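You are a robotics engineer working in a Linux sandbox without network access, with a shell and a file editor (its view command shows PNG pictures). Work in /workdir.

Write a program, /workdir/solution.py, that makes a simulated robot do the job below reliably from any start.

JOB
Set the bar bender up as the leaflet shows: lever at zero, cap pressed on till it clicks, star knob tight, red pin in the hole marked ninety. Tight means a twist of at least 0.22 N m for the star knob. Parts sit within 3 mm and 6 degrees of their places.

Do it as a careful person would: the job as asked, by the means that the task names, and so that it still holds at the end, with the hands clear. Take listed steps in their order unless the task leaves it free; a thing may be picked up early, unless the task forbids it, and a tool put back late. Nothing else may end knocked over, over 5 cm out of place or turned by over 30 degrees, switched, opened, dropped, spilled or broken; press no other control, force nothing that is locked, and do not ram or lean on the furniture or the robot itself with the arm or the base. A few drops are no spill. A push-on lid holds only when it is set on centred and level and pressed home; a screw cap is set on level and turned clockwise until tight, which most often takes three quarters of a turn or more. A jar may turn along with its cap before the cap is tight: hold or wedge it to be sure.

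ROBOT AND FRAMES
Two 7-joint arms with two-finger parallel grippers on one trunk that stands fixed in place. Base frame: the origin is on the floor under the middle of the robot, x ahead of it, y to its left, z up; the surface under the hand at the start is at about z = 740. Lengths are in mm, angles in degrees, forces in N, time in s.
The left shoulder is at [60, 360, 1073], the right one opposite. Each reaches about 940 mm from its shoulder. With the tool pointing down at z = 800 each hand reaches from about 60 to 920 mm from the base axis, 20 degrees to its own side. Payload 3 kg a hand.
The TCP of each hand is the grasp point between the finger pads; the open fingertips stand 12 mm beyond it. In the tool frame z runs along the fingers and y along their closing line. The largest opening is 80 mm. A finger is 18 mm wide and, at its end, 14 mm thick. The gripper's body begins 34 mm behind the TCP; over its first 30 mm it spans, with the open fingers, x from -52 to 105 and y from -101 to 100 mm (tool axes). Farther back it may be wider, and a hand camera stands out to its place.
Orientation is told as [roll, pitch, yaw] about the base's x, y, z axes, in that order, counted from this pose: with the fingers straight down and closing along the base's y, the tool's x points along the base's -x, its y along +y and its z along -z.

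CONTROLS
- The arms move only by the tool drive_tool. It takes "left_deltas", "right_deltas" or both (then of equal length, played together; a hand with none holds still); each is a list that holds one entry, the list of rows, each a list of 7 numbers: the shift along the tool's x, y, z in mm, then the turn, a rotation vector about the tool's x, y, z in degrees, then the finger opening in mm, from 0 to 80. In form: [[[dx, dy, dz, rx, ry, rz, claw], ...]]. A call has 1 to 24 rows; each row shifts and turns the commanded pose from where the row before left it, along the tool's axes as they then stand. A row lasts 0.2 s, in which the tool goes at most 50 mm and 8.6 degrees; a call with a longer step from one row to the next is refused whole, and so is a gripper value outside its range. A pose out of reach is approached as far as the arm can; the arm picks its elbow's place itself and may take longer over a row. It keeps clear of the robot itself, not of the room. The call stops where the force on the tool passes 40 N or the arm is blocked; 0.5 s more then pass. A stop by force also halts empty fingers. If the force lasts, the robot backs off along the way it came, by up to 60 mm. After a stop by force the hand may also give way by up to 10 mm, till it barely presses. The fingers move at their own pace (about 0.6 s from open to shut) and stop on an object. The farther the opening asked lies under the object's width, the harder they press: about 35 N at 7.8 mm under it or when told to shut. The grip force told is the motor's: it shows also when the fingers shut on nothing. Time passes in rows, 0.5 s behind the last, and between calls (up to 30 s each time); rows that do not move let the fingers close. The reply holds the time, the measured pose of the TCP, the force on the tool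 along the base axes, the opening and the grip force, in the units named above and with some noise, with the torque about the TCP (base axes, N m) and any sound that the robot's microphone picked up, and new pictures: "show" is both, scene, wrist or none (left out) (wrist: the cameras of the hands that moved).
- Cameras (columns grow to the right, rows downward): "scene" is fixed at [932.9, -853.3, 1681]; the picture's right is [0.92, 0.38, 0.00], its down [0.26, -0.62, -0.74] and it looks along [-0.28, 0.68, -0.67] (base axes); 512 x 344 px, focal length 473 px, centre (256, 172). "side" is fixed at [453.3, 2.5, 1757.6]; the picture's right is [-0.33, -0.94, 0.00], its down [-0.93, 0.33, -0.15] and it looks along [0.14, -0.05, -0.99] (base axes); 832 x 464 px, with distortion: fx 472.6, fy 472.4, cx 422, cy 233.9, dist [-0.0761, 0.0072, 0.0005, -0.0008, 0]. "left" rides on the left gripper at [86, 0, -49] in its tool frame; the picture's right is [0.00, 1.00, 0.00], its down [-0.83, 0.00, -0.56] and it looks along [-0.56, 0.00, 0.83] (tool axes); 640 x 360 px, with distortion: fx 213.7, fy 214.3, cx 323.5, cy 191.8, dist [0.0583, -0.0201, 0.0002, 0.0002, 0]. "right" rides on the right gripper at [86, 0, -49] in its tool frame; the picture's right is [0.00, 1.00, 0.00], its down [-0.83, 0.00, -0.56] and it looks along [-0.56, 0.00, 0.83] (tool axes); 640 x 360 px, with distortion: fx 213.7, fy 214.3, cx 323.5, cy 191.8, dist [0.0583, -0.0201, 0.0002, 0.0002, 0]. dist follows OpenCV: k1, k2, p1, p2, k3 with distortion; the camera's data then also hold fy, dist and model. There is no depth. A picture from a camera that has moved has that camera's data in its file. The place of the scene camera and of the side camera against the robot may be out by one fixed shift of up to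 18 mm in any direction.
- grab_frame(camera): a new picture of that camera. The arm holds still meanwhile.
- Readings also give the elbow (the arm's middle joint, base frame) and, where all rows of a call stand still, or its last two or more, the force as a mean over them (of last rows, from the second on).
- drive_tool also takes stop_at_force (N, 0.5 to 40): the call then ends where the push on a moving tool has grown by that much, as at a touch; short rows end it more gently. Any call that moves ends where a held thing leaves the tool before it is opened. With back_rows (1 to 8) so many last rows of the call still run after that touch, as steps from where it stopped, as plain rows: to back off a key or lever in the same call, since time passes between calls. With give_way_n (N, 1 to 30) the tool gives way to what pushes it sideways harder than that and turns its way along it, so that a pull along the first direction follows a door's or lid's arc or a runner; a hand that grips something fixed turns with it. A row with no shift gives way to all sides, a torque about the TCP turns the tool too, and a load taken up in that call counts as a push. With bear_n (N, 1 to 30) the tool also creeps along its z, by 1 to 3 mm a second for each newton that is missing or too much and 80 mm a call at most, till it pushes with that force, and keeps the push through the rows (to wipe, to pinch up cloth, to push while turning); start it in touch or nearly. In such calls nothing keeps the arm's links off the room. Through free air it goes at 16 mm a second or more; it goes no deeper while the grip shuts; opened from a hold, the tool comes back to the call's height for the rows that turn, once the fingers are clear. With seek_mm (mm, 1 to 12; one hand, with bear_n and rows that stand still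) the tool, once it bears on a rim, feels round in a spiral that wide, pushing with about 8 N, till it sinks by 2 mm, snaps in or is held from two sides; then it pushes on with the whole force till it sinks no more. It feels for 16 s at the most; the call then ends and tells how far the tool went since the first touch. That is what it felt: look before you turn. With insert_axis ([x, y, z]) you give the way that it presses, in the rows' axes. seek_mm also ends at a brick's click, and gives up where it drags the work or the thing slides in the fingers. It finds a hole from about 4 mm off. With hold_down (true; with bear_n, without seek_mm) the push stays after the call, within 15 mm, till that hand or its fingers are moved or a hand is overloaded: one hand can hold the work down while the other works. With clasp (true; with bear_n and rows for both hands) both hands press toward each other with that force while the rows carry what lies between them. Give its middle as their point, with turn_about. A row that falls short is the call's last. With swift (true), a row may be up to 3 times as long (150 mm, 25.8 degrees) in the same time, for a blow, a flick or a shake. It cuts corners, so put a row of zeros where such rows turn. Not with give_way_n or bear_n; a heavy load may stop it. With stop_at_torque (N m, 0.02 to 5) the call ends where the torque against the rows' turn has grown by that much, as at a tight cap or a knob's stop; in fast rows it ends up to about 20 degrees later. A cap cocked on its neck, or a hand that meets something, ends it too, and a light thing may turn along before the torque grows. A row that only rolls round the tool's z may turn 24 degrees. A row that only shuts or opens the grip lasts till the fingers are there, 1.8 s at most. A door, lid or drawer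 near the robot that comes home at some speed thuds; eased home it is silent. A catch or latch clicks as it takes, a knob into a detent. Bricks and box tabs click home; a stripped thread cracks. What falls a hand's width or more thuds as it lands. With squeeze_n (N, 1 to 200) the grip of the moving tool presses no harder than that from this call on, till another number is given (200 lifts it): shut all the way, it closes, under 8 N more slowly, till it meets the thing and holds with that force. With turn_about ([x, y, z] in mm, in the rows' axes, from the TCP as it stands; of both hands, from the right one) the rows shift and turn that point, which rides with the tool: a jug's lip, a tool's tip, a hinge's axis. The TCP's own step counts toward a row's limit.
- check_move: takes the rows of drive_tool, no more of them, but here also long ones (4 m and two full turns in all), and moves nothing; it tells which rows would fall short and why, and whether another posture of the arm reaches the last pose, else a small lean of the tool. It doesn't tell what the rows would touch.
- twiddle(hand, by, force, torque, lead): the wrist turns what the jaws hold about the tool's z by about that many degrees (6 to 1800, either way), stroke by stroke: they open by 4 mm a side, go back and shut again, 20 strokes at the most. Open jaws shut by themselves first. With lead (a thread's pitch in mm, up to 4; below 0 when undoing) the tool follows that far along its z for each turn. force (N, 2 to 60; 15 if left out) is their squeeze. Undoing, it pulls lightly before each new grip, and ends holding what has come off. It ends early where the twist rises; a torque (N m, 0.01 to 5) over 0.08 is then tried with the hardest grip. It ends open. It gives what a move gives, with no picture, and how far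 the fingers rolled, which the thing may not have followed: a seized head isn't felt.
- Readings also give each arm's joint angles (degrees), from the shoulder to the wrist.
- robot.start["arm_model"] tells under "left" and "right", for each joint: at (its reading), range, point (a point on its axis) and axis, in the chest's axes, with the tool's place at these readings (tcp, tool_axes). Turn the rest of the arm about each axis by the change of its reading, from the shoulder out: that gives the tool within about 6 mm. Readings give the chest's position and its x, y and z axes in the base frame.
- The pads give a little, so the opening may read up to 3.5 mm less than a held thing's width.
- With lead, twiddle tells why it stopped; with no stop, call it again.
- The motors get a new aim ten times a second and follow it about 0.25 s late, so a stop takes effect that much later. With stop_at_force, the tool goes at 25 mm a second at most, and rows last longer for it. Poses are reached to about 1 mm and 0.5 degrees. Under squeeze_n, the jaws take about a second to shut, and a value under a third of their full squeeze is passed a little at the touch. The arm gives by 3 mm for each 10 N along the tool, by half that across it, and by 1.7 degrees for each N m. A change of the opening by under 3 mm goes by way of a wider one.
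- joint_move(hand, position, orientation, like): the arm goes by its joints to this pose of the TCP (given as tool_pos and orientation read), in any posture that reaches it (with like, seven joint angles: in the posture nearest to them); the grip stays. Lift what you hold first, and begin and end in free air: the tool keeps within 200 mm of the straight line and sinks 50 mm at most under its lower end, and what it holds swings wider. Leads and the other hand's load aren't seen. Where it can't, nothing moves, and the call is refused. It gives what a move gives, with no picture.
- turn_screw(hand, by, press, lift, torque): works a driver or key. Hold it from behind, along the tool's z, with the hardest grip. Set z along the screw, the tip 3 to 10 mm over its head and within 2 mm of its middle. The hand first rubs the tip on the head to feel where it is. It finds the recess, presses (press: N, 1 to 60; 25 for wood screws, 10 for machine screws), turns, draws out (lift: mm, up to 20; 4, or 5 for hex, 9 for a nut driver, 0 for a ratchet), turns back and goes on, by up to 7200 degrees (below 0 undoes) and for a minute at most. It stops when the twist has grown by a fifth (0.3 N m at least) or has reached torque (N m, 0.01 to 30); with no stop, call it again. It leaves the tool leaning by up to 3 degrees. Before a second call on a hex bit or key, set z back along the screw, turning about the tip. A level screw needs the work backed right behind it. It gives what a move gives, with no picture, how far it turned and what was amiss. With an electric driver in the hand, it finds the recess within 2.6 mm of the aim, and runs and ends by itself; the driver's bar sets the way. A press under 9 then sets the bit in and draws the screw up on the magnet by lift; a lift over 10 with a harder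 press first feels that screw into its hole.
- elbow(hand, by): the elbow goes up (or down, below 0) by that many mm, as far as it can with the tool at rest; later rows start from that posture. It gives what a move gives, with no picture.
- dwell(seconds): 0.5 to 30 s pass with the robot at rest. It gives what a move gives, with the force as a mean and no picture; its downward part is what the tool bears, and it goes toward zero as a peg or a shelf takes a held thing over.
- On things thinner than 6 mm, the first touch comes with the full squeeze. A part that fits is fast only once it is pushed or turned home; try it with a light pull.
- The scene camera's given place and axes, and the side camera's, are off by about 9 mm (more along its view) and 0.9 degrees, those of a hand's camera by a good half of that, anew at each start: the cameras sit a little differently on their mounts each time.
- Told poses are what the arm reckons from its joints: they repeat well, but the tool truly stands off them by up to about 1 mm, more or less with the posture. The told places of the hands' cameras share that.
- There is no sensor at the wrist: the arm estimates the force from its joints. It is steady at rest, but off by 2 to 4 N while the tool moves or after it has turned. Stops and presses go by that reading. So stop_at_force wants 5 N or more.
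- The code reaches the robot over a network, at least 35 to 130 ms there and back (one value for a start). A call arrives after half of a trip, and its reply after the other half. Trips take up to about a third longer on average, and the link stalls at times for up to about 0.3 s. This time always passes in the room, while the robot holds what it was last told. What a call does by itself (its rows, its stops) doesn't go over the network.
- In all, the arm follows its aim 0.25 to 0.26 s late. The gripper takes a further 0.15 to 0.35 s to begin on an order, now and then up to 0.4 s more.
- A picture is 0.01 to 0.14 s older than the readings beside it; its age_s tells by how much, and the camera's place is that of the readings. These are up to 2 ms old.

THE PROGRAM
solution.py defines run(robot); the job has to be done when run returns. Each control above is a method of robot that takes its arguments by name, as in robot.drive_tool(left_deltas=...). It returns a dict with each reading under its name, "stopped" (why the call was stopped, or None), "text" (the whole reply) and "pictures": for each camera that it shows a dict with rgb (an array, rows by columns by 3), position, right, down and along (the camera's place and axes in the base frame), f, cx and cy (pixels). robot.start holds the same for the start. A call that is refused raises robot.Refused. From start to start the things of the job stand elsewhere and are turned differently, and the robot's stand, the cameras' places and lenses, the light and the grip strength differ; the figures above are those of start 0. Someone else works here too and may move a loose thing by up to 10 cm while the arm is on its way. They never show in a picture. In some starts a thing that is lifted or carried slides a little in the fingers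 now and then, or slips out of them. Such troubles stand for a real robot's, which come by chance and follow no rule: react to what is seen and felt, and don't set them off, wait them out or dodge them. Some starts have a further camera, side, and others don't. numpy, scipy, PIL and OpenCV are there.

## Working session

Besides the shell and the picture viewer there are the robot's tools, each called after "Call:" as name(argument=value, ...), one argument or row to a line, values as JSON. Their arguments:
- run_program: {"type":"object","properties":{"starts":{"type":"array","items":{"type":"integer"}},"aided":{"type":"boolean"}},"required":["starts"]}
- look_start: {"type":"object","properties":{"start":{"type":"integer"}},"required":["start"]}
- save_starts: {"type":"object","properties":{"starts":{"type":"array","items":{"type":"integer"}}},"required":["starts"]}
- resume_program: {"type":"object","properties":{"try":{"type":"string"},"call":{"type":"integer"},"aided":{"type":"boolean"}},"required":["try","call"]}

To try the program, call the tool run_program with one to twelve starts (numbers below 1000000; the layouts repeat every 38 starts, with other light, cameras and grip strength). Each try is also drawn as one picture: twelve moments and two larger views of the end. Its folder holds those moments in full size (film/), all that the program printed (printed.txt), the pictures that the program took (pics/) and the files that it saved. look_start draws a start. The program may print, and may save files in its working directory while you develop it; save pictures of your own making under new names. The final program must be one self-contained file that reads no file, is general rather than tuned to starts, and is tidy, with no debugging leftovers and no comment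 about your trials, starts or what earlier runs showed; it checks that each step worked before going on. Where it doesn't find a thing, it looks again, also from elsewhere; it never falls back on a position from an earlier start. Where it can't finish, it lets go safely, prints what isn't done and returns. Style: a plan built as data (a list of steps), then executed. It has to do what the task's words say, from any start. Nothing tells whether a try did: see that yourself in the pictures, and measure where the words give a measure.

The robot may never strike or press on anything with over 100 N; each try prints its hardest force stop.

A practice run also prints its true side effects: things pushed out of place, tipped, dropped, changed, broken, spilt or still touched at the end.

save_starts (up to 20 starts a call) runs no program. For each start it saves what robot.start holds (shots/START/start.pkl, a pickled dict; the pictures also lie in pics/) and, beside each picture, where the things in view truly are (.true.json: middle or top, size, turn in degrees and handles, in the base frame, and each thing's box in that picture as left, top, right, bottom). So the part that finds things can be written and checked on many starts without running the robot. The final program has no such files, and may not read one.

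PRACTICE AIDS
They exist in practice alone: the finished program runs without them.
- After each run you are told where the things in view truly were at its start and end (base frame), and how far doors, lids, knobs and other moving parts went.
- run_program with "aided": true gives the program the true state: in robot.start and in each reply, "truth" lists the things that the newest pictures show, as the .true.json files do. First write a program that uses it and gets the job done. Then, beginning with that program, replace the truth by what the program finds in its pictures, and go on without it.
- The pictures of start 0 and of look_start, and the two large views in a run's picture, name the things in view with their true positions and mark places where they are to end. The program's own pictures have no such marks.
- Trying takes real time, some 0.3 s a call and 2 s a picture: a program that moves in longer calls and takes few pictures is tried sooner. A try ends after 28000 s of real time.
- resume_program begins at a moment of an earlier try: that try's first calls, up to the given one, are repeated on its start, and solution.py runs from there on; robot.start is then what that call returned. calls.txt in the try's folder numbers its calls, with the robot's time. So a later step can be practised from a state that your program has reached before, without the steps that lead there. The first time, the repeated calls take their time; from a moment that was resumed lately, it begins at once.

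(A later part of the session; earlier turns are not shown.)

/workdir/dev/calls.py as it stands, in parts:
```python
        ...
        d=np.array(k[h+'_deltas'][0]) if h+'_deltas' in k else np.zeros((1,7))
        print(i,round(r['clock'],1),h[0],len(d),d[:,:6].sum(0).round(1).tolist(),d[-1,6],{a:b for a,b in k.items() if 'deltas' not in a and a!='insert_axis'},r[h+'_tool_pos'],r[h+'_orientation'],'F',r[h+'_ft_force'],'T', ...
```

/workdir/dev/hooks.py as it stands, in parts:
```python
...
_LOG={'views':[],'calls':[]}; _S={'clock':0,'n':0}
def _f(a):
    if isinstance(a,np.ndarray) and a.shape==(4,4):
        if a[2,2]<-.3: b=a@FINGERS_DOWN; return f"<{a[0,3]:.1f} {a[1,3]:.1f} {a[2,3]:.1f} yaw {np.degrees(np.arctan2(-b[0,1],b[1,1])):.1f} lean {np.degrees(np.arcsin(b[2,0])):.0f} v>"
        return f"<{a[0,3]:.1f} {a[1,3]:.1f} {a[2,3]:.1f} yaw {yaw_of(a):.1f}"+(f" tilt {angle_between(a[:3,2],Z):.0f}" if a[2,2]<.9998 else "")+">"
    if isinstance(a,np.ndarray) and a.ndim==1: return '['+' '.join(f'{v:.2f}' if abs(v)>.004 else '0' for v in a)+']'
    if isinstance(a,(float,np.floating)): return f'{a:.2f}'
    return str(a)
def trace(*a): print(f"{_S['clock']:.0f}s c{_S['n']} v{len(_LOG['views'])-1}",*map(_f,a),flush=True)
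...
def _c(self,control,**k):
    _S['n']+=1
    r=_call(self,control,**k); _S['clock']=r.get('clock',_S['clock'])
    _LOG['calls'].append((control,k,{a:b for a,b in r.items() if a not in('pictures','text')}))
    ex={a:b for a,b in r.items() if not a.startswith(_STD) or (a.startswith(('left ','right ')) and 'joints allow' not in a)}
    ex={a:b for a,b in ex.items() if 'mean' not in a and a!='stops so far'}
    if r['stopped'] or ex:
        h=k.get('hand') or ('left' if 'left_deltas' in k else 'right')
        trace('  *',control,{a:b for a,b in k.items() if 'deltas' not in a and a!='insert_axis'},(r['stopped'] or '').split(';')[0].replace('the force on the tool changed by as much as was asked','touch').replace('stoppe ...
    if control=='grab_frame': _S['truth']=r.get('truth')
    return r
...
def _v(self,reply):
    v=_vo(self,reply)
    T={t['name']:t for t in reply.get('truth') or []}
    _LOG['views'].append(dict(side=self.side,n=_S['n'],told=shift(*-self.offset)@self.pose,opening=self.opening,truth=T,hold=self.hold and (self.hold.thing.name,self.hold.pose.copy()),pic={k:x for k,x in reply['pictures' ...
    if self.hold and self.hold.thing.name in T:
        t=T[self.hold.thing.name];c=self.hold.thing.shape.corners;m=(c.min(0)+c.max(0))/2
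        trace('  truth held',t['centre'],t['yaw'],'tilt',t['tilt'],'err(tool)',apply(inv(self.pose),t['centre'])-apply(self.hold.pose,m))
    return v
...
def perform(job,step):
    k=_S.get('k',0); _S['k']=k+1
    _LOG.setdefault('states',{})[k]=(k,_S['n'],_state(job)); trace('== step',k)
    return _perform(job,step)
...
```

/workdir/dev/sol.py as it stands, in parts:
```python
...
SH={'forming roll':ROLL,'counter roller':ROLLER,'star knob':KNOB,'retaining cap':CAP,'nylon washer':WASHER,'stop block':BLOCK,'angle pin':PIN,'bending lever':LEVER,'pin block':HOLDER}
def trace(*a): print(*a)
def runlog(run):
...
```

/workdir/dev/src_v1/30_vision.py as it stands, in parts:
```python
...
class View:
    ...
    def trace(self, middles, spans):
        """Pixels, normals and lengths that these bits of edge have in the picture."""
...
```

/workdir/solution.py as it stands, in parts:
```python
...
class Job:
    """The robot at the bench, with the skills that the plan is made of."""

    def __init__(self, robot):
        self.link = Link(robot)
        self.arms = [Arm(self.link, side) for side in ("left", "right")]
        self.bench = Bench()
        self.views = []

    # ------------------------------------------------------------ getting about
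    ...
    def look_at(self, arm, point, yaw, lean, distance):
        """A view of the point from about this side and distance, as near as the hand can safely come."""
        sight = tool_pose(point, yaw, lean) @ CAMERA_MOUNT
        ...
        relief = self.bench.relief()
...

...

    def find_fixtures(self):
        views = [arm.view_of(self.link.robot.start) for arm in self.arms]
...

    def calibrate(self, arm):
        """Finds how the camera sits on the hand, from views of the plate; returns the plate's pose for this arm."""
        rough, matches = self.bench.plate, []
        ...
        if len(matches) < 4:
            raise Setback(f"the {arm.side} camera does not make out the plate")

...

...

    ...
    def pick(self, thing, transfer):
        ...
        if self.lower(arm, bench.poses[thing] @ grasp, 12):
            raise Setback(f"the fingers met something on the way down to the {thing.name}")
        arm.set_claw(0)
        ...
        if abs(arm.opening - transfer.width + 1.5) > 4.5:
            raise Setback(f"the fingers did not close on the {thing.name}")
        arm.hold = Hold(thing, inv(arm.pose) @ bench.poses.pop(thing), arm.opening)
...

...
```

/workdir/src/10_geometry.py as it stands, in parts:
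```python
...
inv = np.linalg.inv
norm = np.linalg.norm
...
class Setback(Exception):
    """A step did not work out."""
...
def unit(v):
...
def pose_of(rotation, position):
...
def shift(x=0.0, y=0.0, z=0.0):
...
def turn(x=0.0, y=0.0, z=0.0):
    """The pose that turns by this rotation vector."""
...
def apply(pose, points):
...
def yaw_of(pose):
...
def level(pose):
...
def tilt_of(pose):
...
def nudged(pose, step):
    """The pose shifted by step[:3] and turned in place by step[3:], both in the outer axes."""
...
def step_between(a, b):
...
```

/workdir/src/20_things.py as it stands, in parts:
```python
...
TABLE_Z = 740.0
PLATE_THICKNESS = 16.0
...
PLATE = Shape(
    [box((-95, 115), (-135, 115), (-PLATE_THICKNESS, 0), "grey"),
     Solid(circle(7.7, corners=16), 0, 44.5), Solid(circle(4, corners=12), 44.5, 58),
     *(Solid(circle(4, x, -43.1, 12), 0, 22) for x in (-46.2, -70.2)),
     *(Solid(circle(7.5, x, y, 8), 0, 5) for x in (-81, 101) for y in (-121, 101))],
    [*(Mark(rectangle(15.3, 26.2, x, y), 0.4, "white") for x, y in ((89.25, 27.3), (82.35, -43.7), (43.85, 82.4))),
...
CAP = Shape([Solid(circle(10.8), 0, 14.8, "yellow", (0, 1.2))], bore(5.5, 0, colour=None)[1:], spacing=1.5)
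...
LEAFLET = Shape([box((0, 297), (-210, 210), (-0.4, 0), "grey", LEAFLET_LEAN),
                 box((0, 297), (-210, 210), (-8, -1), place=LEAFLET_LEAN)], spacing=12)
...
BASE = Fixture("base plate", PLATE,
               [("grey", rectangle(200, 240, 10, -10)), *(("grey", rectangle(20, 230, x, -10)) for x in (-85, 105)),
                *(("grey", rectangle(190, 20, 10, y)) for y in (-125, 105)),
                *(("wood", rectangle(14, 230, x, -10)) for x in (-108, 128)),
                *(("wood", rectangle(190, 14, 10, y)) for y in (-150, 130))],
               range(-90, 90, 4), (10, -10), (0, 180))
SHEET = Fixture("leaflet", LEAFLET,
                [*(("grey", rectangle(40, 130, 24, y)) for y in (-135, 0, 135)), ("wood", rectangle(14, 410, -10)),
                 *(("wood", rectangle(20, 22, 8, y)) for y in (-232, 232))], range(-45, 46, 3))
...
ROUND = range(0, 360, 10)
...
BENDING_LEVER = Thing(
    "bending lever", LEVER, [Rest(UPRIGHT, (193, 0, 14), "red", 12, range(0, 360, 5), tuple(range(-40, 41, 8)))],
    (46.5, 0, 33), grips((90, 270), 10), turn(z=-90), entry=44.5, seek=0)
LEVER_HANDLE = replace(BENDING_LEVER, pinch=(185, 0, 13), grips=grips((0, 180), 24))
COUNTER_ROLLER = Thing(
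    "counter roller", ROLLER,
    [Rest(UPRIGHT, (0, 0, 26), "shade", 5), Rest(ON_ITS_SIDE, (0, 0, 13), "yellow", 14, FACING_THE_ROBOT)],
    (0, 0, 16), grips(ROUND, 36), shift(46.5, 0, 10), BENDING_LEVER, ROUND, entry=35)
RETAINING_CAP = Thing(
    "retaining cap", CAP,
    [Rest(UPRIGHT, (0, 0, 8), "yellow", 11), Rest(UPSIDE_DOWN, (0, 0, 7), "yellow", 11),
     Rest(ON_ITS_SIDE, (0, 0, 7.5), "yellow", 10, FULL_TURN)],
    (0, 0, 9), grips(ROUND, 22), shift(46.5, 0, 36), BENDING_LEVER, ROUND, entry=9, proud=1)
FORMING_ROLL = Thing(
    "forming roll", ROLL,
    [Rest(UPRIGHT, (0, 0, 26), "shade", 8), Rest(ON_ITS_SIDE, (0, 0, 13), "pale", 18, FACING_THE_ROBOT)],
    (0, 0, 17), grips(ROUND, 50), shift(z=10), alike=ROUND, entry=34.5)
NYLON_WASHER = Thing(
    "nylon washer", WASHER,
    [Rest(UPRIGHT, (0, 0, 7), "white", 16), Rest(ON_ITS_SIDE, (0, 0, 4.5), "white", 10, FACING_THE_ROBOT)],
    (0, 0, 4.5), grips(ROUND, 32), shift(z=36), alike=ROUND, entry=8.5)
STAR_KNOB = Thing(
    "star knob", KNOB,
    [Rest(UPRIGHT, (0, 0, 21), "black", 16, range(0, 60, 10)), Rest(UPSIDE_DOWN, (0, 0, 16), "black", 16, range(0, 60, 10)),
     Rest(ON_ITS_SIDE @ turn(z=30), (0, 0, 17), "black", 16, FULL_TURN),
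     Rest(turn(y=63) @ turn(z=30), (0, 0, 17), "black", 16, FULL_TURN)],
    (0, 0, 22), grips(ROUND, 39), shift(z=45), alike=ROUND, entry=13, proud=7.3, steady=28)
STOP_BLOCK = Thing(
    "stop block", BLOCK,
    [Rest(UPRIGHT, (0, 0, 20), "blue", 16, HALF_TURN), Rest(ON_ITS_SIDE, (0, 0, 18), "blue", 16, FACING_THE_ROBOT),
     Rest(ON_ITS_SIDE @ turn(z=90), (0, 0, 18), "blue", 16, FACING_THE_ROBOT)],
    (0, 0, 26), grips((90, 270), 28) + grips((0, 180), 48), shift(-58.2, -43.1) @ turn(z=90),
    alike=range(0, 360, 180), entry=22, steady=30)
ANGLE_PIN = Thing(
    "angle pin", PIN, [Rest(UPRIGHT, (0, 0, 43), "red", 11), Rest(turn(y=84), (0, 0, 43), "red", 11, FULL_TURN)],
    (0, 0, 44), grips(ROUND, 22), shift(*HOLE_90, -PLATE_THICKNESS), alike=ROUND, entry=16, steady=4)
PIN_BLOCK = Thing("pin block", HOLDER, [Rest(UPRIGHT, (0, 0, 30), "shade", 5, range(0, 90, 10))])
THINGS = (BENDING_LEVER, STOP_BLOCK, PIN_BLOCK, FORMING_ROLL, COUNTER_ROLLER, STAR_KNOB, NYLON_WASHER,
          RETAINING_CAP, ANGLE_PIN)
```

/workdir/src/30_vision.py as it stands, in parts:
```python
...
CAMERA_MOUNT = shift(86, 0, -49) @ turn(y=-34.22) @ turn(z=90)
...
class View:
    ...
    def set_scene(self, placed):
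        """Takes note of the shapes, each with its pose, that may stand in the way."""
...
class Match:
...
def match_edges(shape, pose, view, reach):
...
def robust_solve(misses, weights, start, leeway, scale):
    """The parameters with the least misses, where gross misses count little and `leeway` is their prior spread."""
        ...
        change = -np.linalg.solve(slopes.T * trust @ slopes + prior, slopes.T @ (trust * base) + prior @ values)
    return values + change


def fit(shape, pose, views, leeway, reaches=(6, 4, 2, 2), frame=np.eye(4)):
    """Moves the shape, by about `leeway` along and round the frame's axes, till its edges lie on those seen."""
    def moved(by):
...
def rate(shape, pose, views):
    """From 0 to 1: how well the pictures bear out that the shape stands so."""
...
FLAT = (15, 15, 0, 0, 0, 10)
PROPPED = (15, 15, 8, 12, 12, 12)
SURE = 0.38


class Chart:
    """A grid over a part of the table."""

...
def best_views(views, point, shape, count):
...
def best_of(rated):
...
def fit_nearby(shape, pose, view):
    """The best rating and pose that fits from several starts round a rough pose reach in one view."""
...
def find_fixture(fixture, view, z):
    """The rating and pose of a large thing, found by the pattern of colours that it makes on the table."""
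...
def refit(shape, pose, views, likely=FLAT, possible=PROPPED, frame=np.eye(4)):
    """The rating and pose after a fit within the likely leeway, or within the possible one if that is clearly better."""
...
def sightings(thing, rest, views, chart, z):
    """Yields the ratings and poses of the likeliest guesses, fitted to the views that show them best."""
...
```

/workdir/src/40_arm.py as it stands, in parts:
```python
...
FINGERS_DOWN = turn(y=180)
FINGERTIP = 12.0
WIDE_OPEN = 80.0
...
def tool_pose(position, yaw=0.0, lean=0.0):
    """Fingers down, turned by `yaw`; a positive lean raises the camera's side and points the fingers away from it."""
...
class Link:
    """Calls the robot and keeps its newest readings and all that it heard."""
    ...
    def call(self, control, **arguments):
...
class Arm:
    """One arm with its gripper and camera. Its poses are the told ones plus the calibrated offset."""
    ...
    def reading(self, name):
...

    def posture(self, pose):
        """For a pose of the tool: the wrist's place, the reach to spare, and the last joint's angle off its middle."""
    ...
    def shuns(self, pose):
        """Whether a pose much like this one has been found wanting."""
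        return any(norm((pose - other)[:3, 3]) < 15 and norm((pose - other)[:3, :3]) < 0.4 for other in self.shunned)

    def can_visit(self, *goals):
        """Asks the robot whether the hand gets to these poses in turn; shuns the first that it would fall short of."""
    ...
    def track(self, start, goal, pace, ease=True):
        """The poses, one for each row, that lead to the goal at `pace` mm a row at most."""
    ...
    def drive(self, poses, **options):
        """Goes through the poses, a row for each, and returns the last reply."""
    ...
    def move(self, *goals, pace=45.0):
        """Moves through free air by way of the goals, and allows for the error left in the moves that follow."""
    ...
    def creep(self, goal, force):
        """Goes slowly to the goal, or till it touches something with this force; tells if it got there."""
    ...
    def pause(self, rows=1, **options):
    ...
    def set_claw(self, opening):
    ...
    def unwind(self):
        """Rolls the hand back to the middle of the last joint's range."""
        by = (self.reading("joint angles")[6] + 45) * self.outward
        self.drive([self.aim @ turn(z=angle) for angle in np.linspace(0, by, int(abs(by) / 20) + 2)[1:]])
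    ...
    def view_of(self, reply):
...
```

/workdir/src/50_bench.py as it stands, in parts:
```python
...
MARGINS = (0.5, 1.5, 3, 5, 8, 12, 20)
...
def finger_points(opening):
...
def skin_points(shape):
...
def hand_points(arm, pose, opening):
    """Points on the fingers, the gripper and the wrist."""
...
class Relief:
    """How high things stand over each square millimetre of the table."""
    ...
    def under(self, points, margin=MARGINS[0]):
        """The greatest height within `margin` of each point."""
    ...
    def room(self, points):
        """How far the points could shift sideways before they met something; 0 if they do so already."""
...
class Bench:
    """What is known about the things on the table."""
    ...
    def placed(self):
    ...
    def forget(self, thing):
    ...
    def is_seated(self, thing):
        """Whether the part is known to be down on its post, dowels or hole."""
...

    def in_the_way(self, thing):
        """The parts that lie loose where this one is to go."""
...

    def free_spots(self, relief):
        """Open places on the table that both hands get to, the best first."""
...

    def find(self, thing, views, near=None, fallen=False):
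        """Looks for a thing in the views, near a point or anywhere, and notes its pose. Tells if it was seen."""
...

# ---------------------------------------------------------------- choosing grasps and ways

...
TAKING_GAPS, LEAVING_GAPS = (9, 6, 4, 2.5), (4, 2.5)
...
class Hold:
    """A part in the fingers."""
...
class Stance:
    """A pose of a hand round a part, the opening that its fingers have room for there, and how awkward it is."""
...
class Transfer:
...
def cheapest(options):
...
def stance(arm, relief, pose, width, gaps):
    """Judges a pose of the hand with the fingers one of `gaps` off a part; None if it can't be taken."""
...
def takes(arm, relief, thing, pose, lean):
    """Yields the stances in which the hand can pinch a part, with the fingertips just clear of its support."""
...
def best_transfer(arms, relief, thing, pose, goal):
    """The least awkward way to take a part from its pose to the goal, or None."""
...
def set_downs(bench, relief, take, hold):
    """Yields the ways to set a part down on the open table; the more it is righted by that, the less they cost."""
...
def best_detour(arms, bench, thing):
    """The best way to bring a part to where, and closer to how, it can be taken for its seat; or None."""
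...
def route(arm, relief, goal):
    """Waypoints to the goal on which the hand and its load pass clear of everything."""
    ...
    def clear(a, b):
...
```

```bash
cd /workdir && python3 - <<'E'
import re
p='src/50_bench.py'; s=open(p).read()
a=s.index('    def in_the_way(self, thing):'); b=s.index('    def free_spots(')
s=s[:a]+'''    def loose(self):
        return [thing for thing in self.poses if not (thing.grips and self.is_seated(thing))]

    def in_the_way(self, thing):
        """The loose parts that this one would cover or hem in once it is in its place."""
        cover = Relief(self.floor, [apply(self.seat(thing), solid.corners) for solid in thing.shape.solids])
        return [other for other in self.loose() if other is not thing and other.grips
                and cover.room(apply(self.poses[other], skin_points(other.shape)) + 3 * Z) < MARGINS[-1]]

'''+s[b:]
a=s.index('    def find(self, thing, views'); b=s.index('# ---------------------------------------------------------------- choosing grasps')
s=s[:a]+'''    def note(self, thing, rating, pose):
        if rating > SURE:
            self.poses[thing] = pose
        return rating > SURE

    def find(self, thing, views, near=None, fallen=False):
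        """Looks for a thing in the views, near a point or anywhere, and notes its pose. Tells if it was seen."""
        for view in views:
            view.set_scene(self.placed())
        chart = Chart() if near is None else Chart(*((value - 220, value + 220) for value in near[:2]), cell=2)
        holder = [PIN_BLOCK] if thing is ANGLE_PIN else []
        heights, found = self.relief(thing, *holder).under(chart.points) - self.floor, []
        for rest, rise in itertools.product(thing.rests, (0, PLATE_THICKNESS)) if fallen else [(thing.rests[0], 0)]:
            chart.wanted = heights < 2 * rise + 1
            found += sightings(thing, rest, views, chart, self.floor + rise)
        likeliest = sorted(found, key=lambda sighting: -sighting[0])[:6 if fallen else 1]
        rating, pose = best_of(
            refit(thing.shape, pose, best_views(views, apply(pose, thing.rests[0].cue), thing.shape, 3))
            for _, pose in likeliest)
        trace("find", thing.name, rating, pose, fallen, ("truth", thing, pose))
        return self.note(thing, rating, pose)

    def follow(self, thing, views):
        """Corrects a thing's pose from fresh views, also if it has been moved. Tells if the last of them shows it."""
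        known = self.poses[thing]
        rating, pose = refit(thing.shape, known, views)
        trace("follow", thing.name, rating, rate(thing.shape, pose, views[-1:]), step_between(known, pose), ("truth", thing, pose))
        return (rate(thing.shape, pose, views[-1:]) > FAINT and self.note(thing, rating, pose)
                or self.find(thing, views[-1:], apply(known, thing.rests[0].cue)))

    def find_on_seat(self, thing, views):
        """Looks for a part on its seat or part of the way down to it, and notes its pose. Tells if it was seen."""
        seat = self.seat(thing)
        starts = [seat @ shift(z=rise) @ turn(z=yaw) for rise in {0, thing.proud} for yaw in thing.rests[0].yaws]
        starts += [seat @ shift(z=rise) for rise in np.arange(thing.entry, 2, -4)]
        starts.sort(key=lambda start: -rate(thing.shape, start, views))
        rating, pose = best_of(refit(thing.shape, start, views, SEATED) for start in starts[:3])
        trace("on seat", thing.name, rating, step_between(seat, pose), ("truth", thing, pose))
        return self.note(thing, rating, pose)


'''+s[b:]
open(p,'w').write(s)
p='src/30_vision.py'; s=open(p).read()
s=s.replace('''PROPPED = (15, 15, 8, 12, 12, 12)
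SURE = 0.38
''','''PROPPED = (15, 15, 8, 12, 12, 12)
SEATED = (0.1, 0.1, 0.1, 0, 0, 10)
HELD = (3, 0.5, 0.5, 0, 0, 3)
SLID = (8, 0.5, 8, 1, 15, 10)
SURE, FAINT = 0.38, 0.25
''')
open(p,'w').write(s)
p='src/40_arm.py'; s=open(p).read()
s=s.replace("norm((pose - other)[:3, 3]) < 15","norm((pose - other)[:2, 3]) < 15")
open(p,'w').write(s)
E
cat > src/60_job.py <<'E'
# ---------------------------------------------------------------- the work

PECKS = ((0, 0), (1.3, 0), (-1.3, 0), (0, 1.3), (0, -1.3))
THREAD_PITCH = 1.25
TIGHT = 0.22
ATTEMPTS = 8


class Job:
    """The robot at the bench, with the skills that the plan is made of."""

    def __init__(self, robot):
        self.link = Link(robot)
        self.arms = [Arm(self.link, side) for side in ("left", "right")]
        self.bench = Bench()
        self.views = {arm: [arm.view_of(robot.start)] for arm in self.arms}

    # ------------------------------------------------------------ getting about

    def travel(self, arm, goal):
        arm.move(*route(arm, self.bench.relief(), goal), pace=28 if arm.hold else 45)

    def park(self, arm):
        place = tool_pose((arm.shoulder[0] + 330, arm.shoulder[1] + 170 * arm.outward, self.bench.floor + 330))
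        if norm(step_between(arm.aim, place)) > 20:
            self.travel(arm, place)

    def make_way_for(self, arm):
        for other in self.arms:
            if other is not arm:
                self.park(other)

    def withdraw(self):
        if self.bench.plate is not None:
            self.make_way_for(None)

    def nearest_arm(self, point):
        return min(self.arms, key=lambda arm: norm(arm.shoulder - point) + 0.2 * norm(arm.aim[:3, 3] - point))

    def look(self, arm):
        view = arm.look()
        held = [(arm.hold.thing.shape, arm.pose @ arm.hold.pose)] if arm.hold else []
        view.set_scene(self.bench.placed() + held)
        return view

    def look_at(self, arm, point, yaw, lean, distance):
        """A view of the point from about this side and distance, as near as the hand can safely come."""
        sight = tool_pose(point, yaw * arm.outward, lean) @ CAMERA_MOUNT
        wanted = pose_of(sight[:3, :3], point) @ shift(z=-distance) @ inv(CAMERA_MOUNT)
        homeward = unit((arm.shoulder - point) * (1, 1, 0)) + 0.3 * Z
        relief = self.bench.relief()
        for back in range(0, 400, 10):
            pose = shift(*back * homeward) @ wanted
            if arm.posture(pose)[1] > 25 and relief.room(hand_points(arm, pose, WIDE_OPEN) - 25 * Z) == MARGINS[-1]:
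                self.make_way_for(arm)
                arm.claw = WIDE_OPEN
                self.travel(arm, pose)
                return self.look(arm)
        raise Setback("there is no place to look from")

    # ------------------------------------------------------------ getting to know the bench

    def find_fixtures(self):
        for ahead in (-70, 140, -70, 0):
            views = sum(self.views.values(), [])
            plate = best_of(find_fixture(BASE, view, TABLE_Z + PLATE_THICKNESS) for view in views)
            leaflet = best_of(find_fixture(SHEET, view, TABLE_Z) for view in views)
            trace("fixtures", *plate, *leaflet)
            if plate[0] > SURE and leaflet[0] > FAINT:
                self.bench.plate, self.bench.leaflet = level(plate[1]), level(leaflet[1])
                return
            for arm in self.arms:
                arm.move(shift(x=ahead) @ arm.aim)
                self.views[arm] = [arm.look()]
        raise Setback("they are not in sight")

    def calibrate(self, arm):
        """Finds how the camera sits on the hand, from views of the plate; returns the plate's pose for this arm."""
        rough, matches = self.bench.plate, []
        for yaw, lean, distance in ((30, 0, 235), (-20, 25, 240), (-70, 0, 200), (-100, 25, 235), (-150, 0, 220),
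                                    (-20, -8, 200)):
            self.views[arm].append(self.look_at(arm, apply(rough, (10, -10, 0)), yaw, lean, distance))
        for view in self.views[arm]:
            rating, seen = fit_nearby(PLATE, rough, view)
            if rating > 0.5:
                matches.append(match_edges(PLATE, fit(PLATE, seen, [view], (5, 5, 5, 2, 2, 2), (2, 2)), view, 2))
        if len(matches) < 5:
            raise Setback(f"the {arm.side} camera does not make out the plate")

        def misses(values):
            for view in self.views[arm]:
                view.mount = arm.mount = nudged(CAMERA_MOUNT, values[6:])
            return np.concatenate([match.misses(nudged(rough, values[:6])) for match in matches])

        values, weights = np.zeros(12), np.concatenate([match.weights for match in matches])
        for scale in (20, 3, 1, 1):
            values = robust_solve(misses, weights, values, (20, 20, 20, 0, 0, 5, 5, 5, 5, 1, 1, 1), scale)
        trace("mount", len(matches), values[6:], nudged(rough, values[:6]), np.median(abs(misses(values))))
        if np.median(np.abs(misses(values))) > 1:
            raise Setback(f"the {arm.side} camera's views of the plate disagree")
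        return nudged(rough, values[:6])

    def calibrate_cameras(self):
        bench, plates = self.bench, []
        for arm in self.arms:
            for x, y, yaw in ((560, 260, 0), (780, 310, -30)):
                point = np.array([x, bench.plate[1, 3] + y * arm.outward, bench.floor])
                self.views[arm].append(self.look_at(arm, point, yaw, 0, 290))
            plates.append(self.calibrate(arm))
        bench.plate = nudged(plates[0], step_between(*plates) / 2)
        for arm, plate in zip(self.arms, plates):
            arm.offset = bench.plate[:3, 3] - plate[:3, 3]
            arm.aim = shift(*arm.offset) @ arm.aim
            for view in self.views[arm]:
                view.tool = shift(*arm.offset) @ view.tool

    def survey(self):
        bench, views = self.bench, sum(self.views.values(), [])
        bench.leaflet = fit(LEAFLET, shift(z=bench.floor - bench.leaflet[2, 3]) @ bench.leaflet, views,
                            (15, 15, 1, 0, 0, 3), (8, 5, 3))
        trace("leaflet", bench.leaflet)
        for thing in THINGS:
            bench.find(thing, views)
        for thing in THINGS:
            self.locate(thing)

    def locate(self, thing):
        """Searches for a thing whose place isn't known, first where it was last seen. Tells if it is known then."""
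        bench = self.bench
        first = bench.last_seen.get(thing, bench.plate[:3, 3])
        others = (np.array([x, y, bench.floor]) for x in (500, 780) for y in (-420, -140, 140, 420))
        for point in [first, *sorted(others, key=lambda other: norm(other - first))]:
            if thing in bench.poses:
                break
            arm = self.nearest_arm(point)
            views = [self.look_at(arm, point, yaw, 0, 230) for yaw in (-70, 10)]
            if not bench.find(thing, views, point, fallen=True) and thing in bench.last_seen:
                bench.find_on_seat(thing, views)
        return thing in bench.poses

    # ------------------------------------------------------------ taking a part

    def feasible(self, propose):
        """The first transfer that `propose` comes up with and that the robot finds within its reach, or None."""
        for transfer in itertools.islice(iter(propose, None), 12):
            arm = transfer.take.arm
            trace("plan", arm.side, transfer.cost, transfer.take.pose, transfer.take.opening, transfer.leave.pose)
            self.make_way_for(arm)
            if arm.can_visit(*(shift(z=z) @ end.pose for end in (transfer.take, transfer.leave) for z in (80, 0))):
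                return transfer
        return None

    def close_in(self, thing, take):
        """Brings the open fingers round a part, checking on it and its neighbours on the way down."""
        arm, bench = take.arm, self.bench
        planned, views = bench.poses[thing], []
        over = thing.shape.heights(planned)[1] + 8 - apply(take.pose, finger_points(WIDE_OPEN))[:, 2].min()
        arm.claw = WIDE_OPEN
        self.travel(arm, shift(z=max(over + 35, bench.floor + 100 - take.pose[2, 3])) @ take.pose)
        for height in (over, 0):
            views.append(self.look(arm))
            if not bench.follow(thing, views):
                bench.forget(thing)
                raise Setback(f"the {thing.name} has gone from its place")
            for other in bench.loose() if height else ():
                if other is not thing and norm((bench.poses[other] - planned)[:2, 3]) < 130:
                    bench.follow(other, views)
            grasp = stance(arm, bench.relief(thing), bench.poses[thing] @ inv(planned) @ take.pose, take.width,
                           TAKING_GAPS)
            if not grasp or norm(step_between(take.pose, grasp.pose)) > 8:
                raise Setback(f"the {thing.name} or a thing beside it lies differently now")
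            if arm.claw != grasp.opening:
                arm.set_claw(grasp.opening)
            if height:
                arm.move(shift(z=height) @ grasp.pose, pace=15)
            elif not arm.creep(grasp.pose, 12):
                arm.shunned.append(grasp.pose)
                bench.forget(thing)
                raise Setback(f"the fingers met something on the way down to the {thing.name}")

    def pick(self, thing, take):
        arm, bench = take.arm, self.bench
        self.close_in(thing, take)
        pose = bench.poses[thing]
        bench.forget(thing)
        arm.set_claw(0)
        trace("grip", arm.opening, arm.reading("gripper_force"), apply(inv(arm.pose) @ pose, thing.pinch))
        if abs(arm.opening - take.width + 1) > 3.5:
            raise Setback(f"the fingers did not close on the {thing.name}")
        held = inv(arm.pose) @ pose
        arm.hold = Hold(thing, shift(y=-apply(held, thing.pinch)[1]) @ held, arm.opening)

    def measure_hold(self, arm):
        """Looks how the part sits in the fingers now, for it may have slid."""
        hold, views = arm.hold, [self.look(arm)]
        rating, pose = best_of(refit(hold.thing.shape, shift(z=-sunk) @ arm.pose @ hold.pose, views, HELD, SLID, arm.pose)
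                               for sunk in (0, 4, 8))
        trace("hold", rating, step_between(hold.pose, inv(arm.pose) @ pose), arm.opening, ("truth", hold.thing, pose),
              "plate", step_between(self.bench.plate, fit(PLATE, self.bench.plate, views, (3, 3, 0, 0, 0, 1)))[[0, 1, 5]])
        if rating < FAINT or not arm.still_holds():
            raise Setback(f"the {hold.thing.name} is not in the fingers as it was")
        hold.pose = inv(arm.pose) @ pose

    # ------------------------------------------------------------ setting it down

    def insert(self, arm, goal):
        """Lowers the held part into its place, feeling for the fit where it doesn't go straight in."""
        thing = arm.hold.thing

        def over(height, x=0.0, y=0.0):
            return shift(x, y, height) @ goal @ inv(arm.hold.pose)

        def left_to_go():
            if not arm.still_holds():
                raise Setback(f"the {thing.name} slipped from the fingers")
            return (arm.pose - over(thing.proud))[2, 3]

        self.travel(arm, over(thing.entry + 24))
        for aside in PECKS:
            self.measure_hold(arm)
            for height in (14, 8, 2):
                arm.move(over(thing.entry + height, *aside), pace=3)
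            trace("line", step_between(over(thing.entry + 2, *aside), arm.pose))
            arm.creep(over(thing.proud - 2, *aside), 8)
            trace("down", step_between(over(thing.proud), arm.pose), arm.reading("ft_force"))
            if 1.5 < left_to_go() < thing.entry - thing.proud - 3:
                arm.creep(shift(z=-left_to_go() - 2) @ arm.pose, 14)
                trace("again", step_between(over(thing.proud), arm.pose), arm.reading("ft_force"))
            if left_to_go() > 2.5 and thing.seek:
                arm.pause(3, bear_n=10, seek_mm=thing.seek, insert_axis=(-arm.aim[2, :3]).tolist())
                trace("seek", step_between(over(thing.proud), arm.pose))
            if left_to_go() < 2.5:
                return
            arm.move(shift(z=thing.entry - thing.proud + 20 - left_to_go()) @ arm.pose, pace=6)
        raise Setback(f"the {thing.name} does not go into its place")

    def release(self, arm, opening):
        thing, pose = arm.hold.thing, arm.pose @ arm.hold.pose
        arm.set_claw(opening)
        self.bench.poses[thing], arm.hold = pose, None
        arm.move(shift(z=50) @ arm.aim, pace=12)

    def set_down(self, arm, transfer):
        """Stands the held part on the open table."""
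        thing = arm.hold.thing
        self.travel(arm, shift(z=25) @ transfer.leave.pose)
        arm.move(shift(z=8) @ transfer.leave.pose, pace=4)
        arm.drive(arm.track(arm.aim, shift(z=-1) @ transfer.leave.pose, 1, ease=False), stop_at_force=8)
        self.release(arm, transfer.leave.opening)
        if not self.bench.follow(thing, [self.look(arm)]):
            self.bench.forget(thing)

    def put_aside(self, thing):
        transfer = self.feasible(lambda: best_detour(self.arms, self.bench, thing))
        if not transfer:
            for arm in self.arms:
                arm.shunned.clear()
            self.bench.forget(thing)
            raise Setback(f"the fingers can't get at the {thing.name}")
        self.pick(thing, transfer.take)
        self.set_down(transfer.take.arm, transfer)

    def check_seated(self, arm, *things):
        """Looks, from further sides if need be, whether these parts are in their places."""
        bench, views = self.bench, [self.look(arm)]
        for thing in things:
            sides = [(10, 0), (-80, 0), (-30, -20)]
            while not (bench.find_on_seat(thing, views) and bench.is_seated(thing)):
                if not sides:
                    raise Setback(f"the {thing.name} is not seen in its place")
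                views.append(self.look_at(arm, apply(bench.seat(thing), thing.pinch), *sides.pop(0), 190))

    def recover(self):
        """Empties the hands after a setback: a part that is still held is stood on the table."""
        for arm in self.arms:
            if arm.hold and not arm.still_holds():
                below = apply(arm.pose @ arm.hold.pose, arm.hold.thing.shape.corners.mean(0))
                self.bench.last_seen[arm.hold.thing], arm.hold = np.r_[below[:2], self.bench.floor], None
            if arm.hold:
                here = Stance(arm, arm.pose, arm.hold.width, arm.opening, 0)
                transfer = cheapest(set_downs(self.bench, self.bench.relief(), here, arm.hold))
                if not transfer:
                    raise Setback(f"there is no room to put the {arm.hold.thing.name} down")
                self.set_down(arm, transfer)
            elif arm.claw < arm.opening - 3:
                arm.set_claw(arm.opening + 8)

    # ------------------------------------------------------------ the steps of the leaflet

    def clear_the_way(self, thing):
        for other in THINGS:
            if other in self.bench.last_seen:
                self.locate(other)
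        for other in self.bench.in_the_way(thing):
            self.put_aside(other)

    def install(self, thing):
        """Puts a part in its place; one that can't go there in one move is first stood on the open table."""
        bench = self.bench
        for _ in range(ATTEMPTS):
            if not self.locate(thing):
                raise Setback(f"the {thing.name} is nowhere to be seen")
            if bench.is_seated(thing):
                return
            transfer = self.feasible(
                lambda: best_transfer(self.arms, bench.relief(thing), thing, bench.poses[thing], bench.seat(thing)))
            if not transfer:
                self.put_aside(thing)
                continue
            arm = transfer.take.arm
            self.pick(thing, transfer.take)
            self.link.sounds = ""
            self.insert(arm, transfer.goal)
            self.release(arm, transfer.leave.opening)
            try:
                self.check_seated(arm, thing)
            except Setback:
                bench.forget(thing)
                raise
        raise Setback(f"the {thing.name} keeps ending up where it can't be used")

    def zero_lever(self):
        """Checks that the lever points at zero, and swings it there by its handle if not."""
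        bench, seat = self.bench, self.bench.seat(BENDING_LEVER)
        middle = apply(seat, (110, 0, 10))
        for _ in range(3):
            arm = self.nearest_arm(middle)
            self.look_at(arm, middle, 0, 0, 200)
            self.check_seated(arm, BENDING_LEVER)
            pose = bench.poses[BENDING_LEVER]
            angle = yaw_of(inv(seat) @ pose)
            if abs(angle) < 0.9:
                return
            transfer = self.feasible(
                lambda: best_transfer(self.arms, bench.relief(BENDING_LEVER), LEVER_HANDLE, pose, seat))
            if not transfer:
                raise Setback("the fingers can't get at the lever's handle")
            arm, take = transfer.take.arm, transfer.take
            self.straddle(take)
            arm.set_claw(0)
            swings = np.linspace(0, -angle, int(abs(angle)) + 3)
            arm.drive([seat @ turn(z=swing) @ inv(seat) @ take.pose for swing in swings], stop_at_force=15)
            arm.set_claw(transfer.leave.opening)
        raise Setback("the lever does not stay at zero")

    def straddle(self, take):
        """Brings the open fingers down round a part that sits on the bender."""
        arm = take.arm
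        self.make_way_for(arm)
        arm.claw = take.opening
        self.travel(arm, shift(z=40) @ take.pose)
        arm.move(shift(z=25) @ take.pose, pace=5)
        if not arm.creep(take.pose, 12):
            arm.shunned.append(take.pose)
            raise Setback("the fingers met something on the way down")

    def press_cap(self):
        """Presses on the cap with the shut fingertips, harder each time, till it has been heard to click."""
        bench = self.bench
        seat, relief = bench.seat(RETAINING_CAP), bench.relief(RETAINING_CAP)
        over = (*seat[:2, 3], CAP.heights(seat)[1] + RETAINING_CAP.proud + FINGERTIP + 2)
        press = cheapest(stance(arm, relief, tool_pose(over, yaw), 0, LEAVING_GAPS) for arm in self.arms for yaw in ROUND)
        if not press:
            raise Setback("the fingers can't get at the cap")
        arm = press.arm
        self.straddle(replace(press, opening=0))
        for force in (18, 24, 30):
            arm.pause(10, bear_n=force)
            trace("press", step_between(press.pose, arm.pose), arm.reading("ft_force"))
            clicked = self.link.sounds.rfind("snap") > self.link.sounds.rfind("pop")
            if clicked:
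                break
        arm.move(shift(z=40) @ press.pose, pace=8)
        arm.set_claw(WIDE_OPEN)
        self.check_seated(arm, RETAINING_CAP)
        if not clicked:
            raise Setback("the cap has not clicked")

    def measure_twist(self, arm):
        """The twist that the knob stands: the wrist's torque in turning it, less that in turning the open hand."""
        def torque_after_a_nudge():
            arm.drive([arm.aim @ turn(z=1.5), arm.aim @ turn(z=3)])
            return arm.reading("torque")[2]

        opening, twists = arm.claw, []
        idle = np.mean([torque_after_a_nudge() for _ in range(7)][1:])
        arm.set_claw(0)
        while len(twists) < 3 or len(twists) < 10 and np.mean(twists[-3:]) < 1.4 * TIGHT:
            twists.append(torque_after_a_nudge() - idle)
        arm.set_claw(opening)
        trace("twist", idle, np.array(twists))
        return np.mean(twists[-3:])

    def tighten_knob(self):
        bench = self.bench
        seat, relief = bench.seat(STAR_KNOB), bench.relief(STAR_KNOB)
        height = np.clip((bench.poses[STAR_KNOB] - seat)[2, 3], 0, STAR_KNOB.proud)
        take = cheapest(take for arm in self.arms for take in takes(arm, relief, STAR_KNOB, seat, 0))
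        if not take:
            raise Setback("the fingers can't get at the knob")
        arm = take.arm
        self.straddle(replace(take, pose=shift(z=height) @ take.pose))
        for _ in range(4):
            reply = self.link.call("twiddle", hand=arm.side, by=900, force=20, torque=1.4 * TIGHT, lead=THREAD_PITCH)
            arm.aim, arm.claw = arm.pose, take.opening
            arm.unwind()
            height = max(0, height - abs(reply["fingers rolled"]) / 360 * THREAD_PITCH)
            arm.move(tool_pose(take.pose[:3, 3] + height * Z, yaw_of(arm.aim @ FINGERS_DOWN)), pace=1)
            trace("unwound", arm.pose, arm.reading("joint angles"))
            if reply["stopped"]:
                break
        twist = self.measure_twist(arm)
        arm.move(shift(z=50) @ arm.aim, pace=12)
        self.check_seated(arm, STAR_KNOB)
        if (bench.poses[STAR_KNOB] - seat)[2, 3] > 2.5:
            raise Setback("the knob has not run down its thread")
        if twist < 1.15 * TIGHT:
            raise Setback(f"the knob stands a twist of only {twist:.2f} N m")

    def inspect(self):
        point = self.bench.plate[:3, 3]
        arm = self.nearest_arm(point)
        self.look_at(arm, point, -60, 0, 220)
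        self.check_seated(arm, RETAINING_CAP, STAR_KNOB, STOP_BLOCK, ANGLE_PIN)


# ---------------------------------------------------------------- the plan

@dataclass
class Step:
    aim: str
    skill: Callable
    things: tuple = ()


PLAN = [
    Step("find the base plate and the leaflet", Job.find_fixtures),
    Step("calibrate the hand cameras", Job.calibrate_cameras),
    Step("find the parts", Job.survey),
    Step("make room for the lever", Job.clear_the_way, (BENDING_LEVER,)),
    Step("put the lever on the post", Job.install, (BENDING_LEVER,)),
    Step("set the lever to zero", Job.zero_lever),
    Step("put the counter roller on the lever's stud", Job.install, (COUNTER_ROLLER,)),
    Step("put the cap on the stud", Job.install, (RETAINING_CAP,)),
    Step("press the cap till it clicks", Job.press_cap),
    Step("put the forming roll on the post", Job.install, (FORMING_ROLL,)),
    Step("put the washer on the post", Job.install, (NYLON_WASHER,)),
    Step("put the star knob on the post", Job.install, (STAR_KNOB,)),
    Step("tighten the star knob", Job.tighten_knob),
    Step("put the stop block on its dowels", Job.install, (STOP_BLOCK,)),
    Step("put the red pin in the hole marked 90", Job.install, (ANGLE_PIN,)),
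    Step("see that the lever is still at zero", Job.zero_lever),
    Step("inspect the bender", Job.inspect),
]
LAST_STEP = Step("take the hands away", Job.withdraw)


def perform(job, step):
    """Tries a step till it has worked; tells if it has."""
    for _ in range(ATTEMPTS):
        try:
            job.recover()
            step.skill(job, *step.things)
            return True
        except Setback as setback:
            print(f"Trying to {step.aim}: {setback}.")
    return False


def run(robot):
    job = Job(robot)
    left_undone = list(itertools.dropwhile(lambda step: perform(job, step), PLAN))
    if not perform(job, LAST_STEP):
        left_undone.append(LAST_STEP)
    for step in left_undone:
        print(f"Not done: {step.aim}.")
    if not left_undone:
        print("The bar bender is set up.")
E
python3 - <<'E'
p='/workdir/src/40_arm.py'; s=open(p).read()
s=s.replace('''    def posture(self, pose):''','''    def still_holds(self):
        return self.opening > 0.6 * self.hold.width

    def posture(self, pose):''')
open(p,'w').write(s)
p='/workdir/dev/hooks.py'; s=open(p).read()
s=s.replace('''def _f(a):
''','''def _f(a):
    if type(a) is tuple and a and isinstance(a[0],str) and a[0]=='truth':
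        t=_S.get('T',{}).get(a[1].name)
        if not t or a[2] is None: return ''
        c=a[1].shape.corners;e=apply(a[2],(c.min(0)+c.max(0))/2)-t['centre']
        return 'E[%.1f %.1f %.1f'%tuple(e)+(' yaw %.1f'%((yaw_of(a[2])-t['yaw']+90)%180-90) if a[1].name in('bending lever','stop block') else '')+(' tilt %d/%d'%(tilt_of(a[2]),t['tilt']) if t['tilt'] or tilt_of(a[2])>1 else '')+']'
''')
s=s.replace("""    _LOG['views'].append(""","""    _S['T']=T
    _LOG['views'].append(""")
a=s.index("    if self.hold and self.hold.thing.name in T:"); b=s.index("    return v\nArm.view_of")
s=s[:a]+s[b:]
s=s.replace("trace('== step',k)","trace('== step',k,step.aim)")
open(p,'w').write(s)
E
sh build.sh; cd dev; sed -i 's/^def trace(\*a): print(\*a)/def trace(*a): print(*[(x[:3,3].round(1),round(tilt_of(x))) if isinstance(x,np.ndarray) and x.shape==(4,4) else round(x,2) if isinstance(x,float) else x for x in a if type(x) is not tuple])/' sol.py; python3 t8.py 6
```

```text
find bending lever 0.66 (array([ 498.6, -235.2,  740.1]), 0) False
     [ 498.66 -234.76  740.  ] 3.1
find stop block 0.71 (array([ 794.3, -318.7,  740.1]), 0) False
     [ 794. -319.  740.] 0.8
find pin block 0.6 (array([ 705.3, -319.8,  740.1]), 0) False
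     [ 705. -320.  740.] 1.2
find forming roll 0.64 (array([466.6, 289.9, 740.1]), 0) False
     [466. 290. 740.] 0.7
find counter roller 0.65 (array([516.8, -81.9, 740.1]), 0) False
     [516. -82. 740.] 0.8
find star knob 0.75 (array([698.7, 240.5, 740.1]), 0) False
     [699. 241. 740.] 1.2
find nylon washer 0.75 (array([594.4, 321.8, 740.1]), 0) False
     [594. 322. 740.] 0.7
find retaining cap 0.55 (array([591. , 192.5, 740.1]), 0) False
     [591. 193. 740.] 0.5
find angle pin 0.7 (array([ 827.6, -263.6,  740.1]), 0) False
     [ 828. -263.  740.] 0.8
```

Call:
run_program(
  starts=[0],
  aided=true,
)

```text
start 0: the program ran to its end; ended at 327 s after 144 calls; force stops 0; side effects: none; picture: runs/015_start0/film.png
truly, at the start (base frame, mm): bending lever middle [625.0, -267.0, 762.0], turned 11.0 degrees; counter roller middle [702.0, 167.0, 753.0], turned -43.0 degrees; forming roll middle [851.0, 225.0, 753.0], turned -112.0 degrees; nylon washer middle [555.0, 23.0, 744.0], turned -157.0 degrees; stop block middle [534.0, -75.0, 758.0], turned 88.0 degrees; angle pin middle [824.0, -286.0, 768.0], turned -168.0 degrees; retaining cap middle [613.0, 143.0, 747.0], turned 89.0 degrees; star knob middle [815.0, 139.0, 754.0], turned -99.0 degrees
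truly, at the end (base frame, mm): bending lever middle [705.0, -126.0, 778.0], turned -90.0 degrees; counter roller middle [706.0, -66.0, 779.0], turned -50.0 degrees; forming roll middle [851.0, 225.0, 753.0], turned -112.0 degrees; nylon washer middle [555.0, 23.0, 744.0], turned -157.0 degrees; stop block middle [534.0, -75.0, 758.0], turned 88.0 degrees; angle pin middle [824.0, -286.0, 768.0], turned -168.0 degrees; retaining cap middle [705.0, -66.0, 800.0], turned 78.0 degrees; star knob middle [815.0, 139.0, 754.0], turned -99.0 degrees
ry row is in reach': ''} None None None
199s c85 v27   * check_move {}  {'every row is in reach': ''} None None None
208s c88 v28 follow retaining cap 0.68 0.68 [0.44 -0.29 0 0 0 0.58] E[-0.2 -0.1 0.4]
213s c91 v29 follow retaining cap 0.69 0.71 [0.02 0.32 0 0 0 3.40] E[-0.2 0.2 0.4]
216s c93 v29 grip 21.10 35.6 [0.03 0.53 4.63]
222s c95 v30 hold 0.80 [0.35 0.09 -0.46 0 0 0.01] 21.10 E[-0.5 0.3 0.0] plate [0.01 0.01 -0.02]
227s c98 v30 line [0.40 0.06 0.09 0.14 0.01 0.10]
228s c99 v30 down [0.40 -0.04 0.89 0.22 -0.05 0.10] [-1.70 -0.30 6.80]
232s c102 v31 on seat retaining cap 0.72 [0.26 0.64 1.84 2.28 -0.04 -2.25] E[0.2 0.2 0.1 tilt 2/0]
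232s c102 v31 == step 8 press the cap till it clicks
242s c106 v31   * drive_tool {'bear_n': 18}  {'heard': 'snap'} [-6.7, -3.7, 18.9] [-0.12, 0.17, -0.03] 0.00
242s c106 v31 press [0.51 0.59 -2.15 0.16 -0.15 0.10] [-6.70 -3.70 18.90]
Trying to press the cap till it clicks: the right hand fell short by 11 mm (None).
252s c111 v31 press [0.51 0.49 -2.15 -0.19 -0.07 -0.10] [-10.10 -4.90 17.60]
Trying to press the cap till it clicks: the right hand fell short by 11 mm (None).
264s c116 v31 press [-0.19 -0.61 -2.15 -0.06 -0.13 0.20] [-8.20 -4.80 17.10]
Trying to press the cap till it clicks: the right hand fell short by 9 mm (None).
274s c121 v31 press [0.41 -0.11 -2.35 -0.09 -0.03 0.20] [-8.50 -4.60 18.90]
Trying to press the cap till it clicks: the right hand fell short by 10 mm (None).
285s c126 v31 press [0.41 -0.21 -2.35 -0.06 -0.13 -0.40] [-8.70 -5.10 18.30]
Trying to press the cap till it clicks: the right hand fell short by 10 mm (None).
296s c131 v31 press [0.11 0.49 -2.15 -0.06 -0.13 0.20] [-10.30 -4.30 18.70]
Trying to press the cap till it clicks: the right hand fell short by 12 mm (None).
307s c136 v31 press [-0.19 0.29 -2.35 0.06 0.13 0.20] [-8.60 -4.60 18.00]
Trying to press the cap till it clicks: the right hand fell short by 9 mm (None).
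318s c141 v31 press [0.41 -0.01 -2.15 -0.15 -0.16 0] [-8.80 -4.50 18.70]
Trying to press the cap till it clicks: the right hand fell short by 11 mm (None).
321s c142 v31 == step 9 take the hands away
Not done: press the cap till it clicks.
Not done: put the forming roll on the post.
Not done: put the washer on the post.
Not done: put the star knob on the post.
Not done: tighten the star knob.
Not done: put the stop block on its dowels.
Not done: put the red pin in the hole marked 90.
Not done: see that the lever is still at zero.
Not done: inspect the bender.
real 341 cpu 60
```

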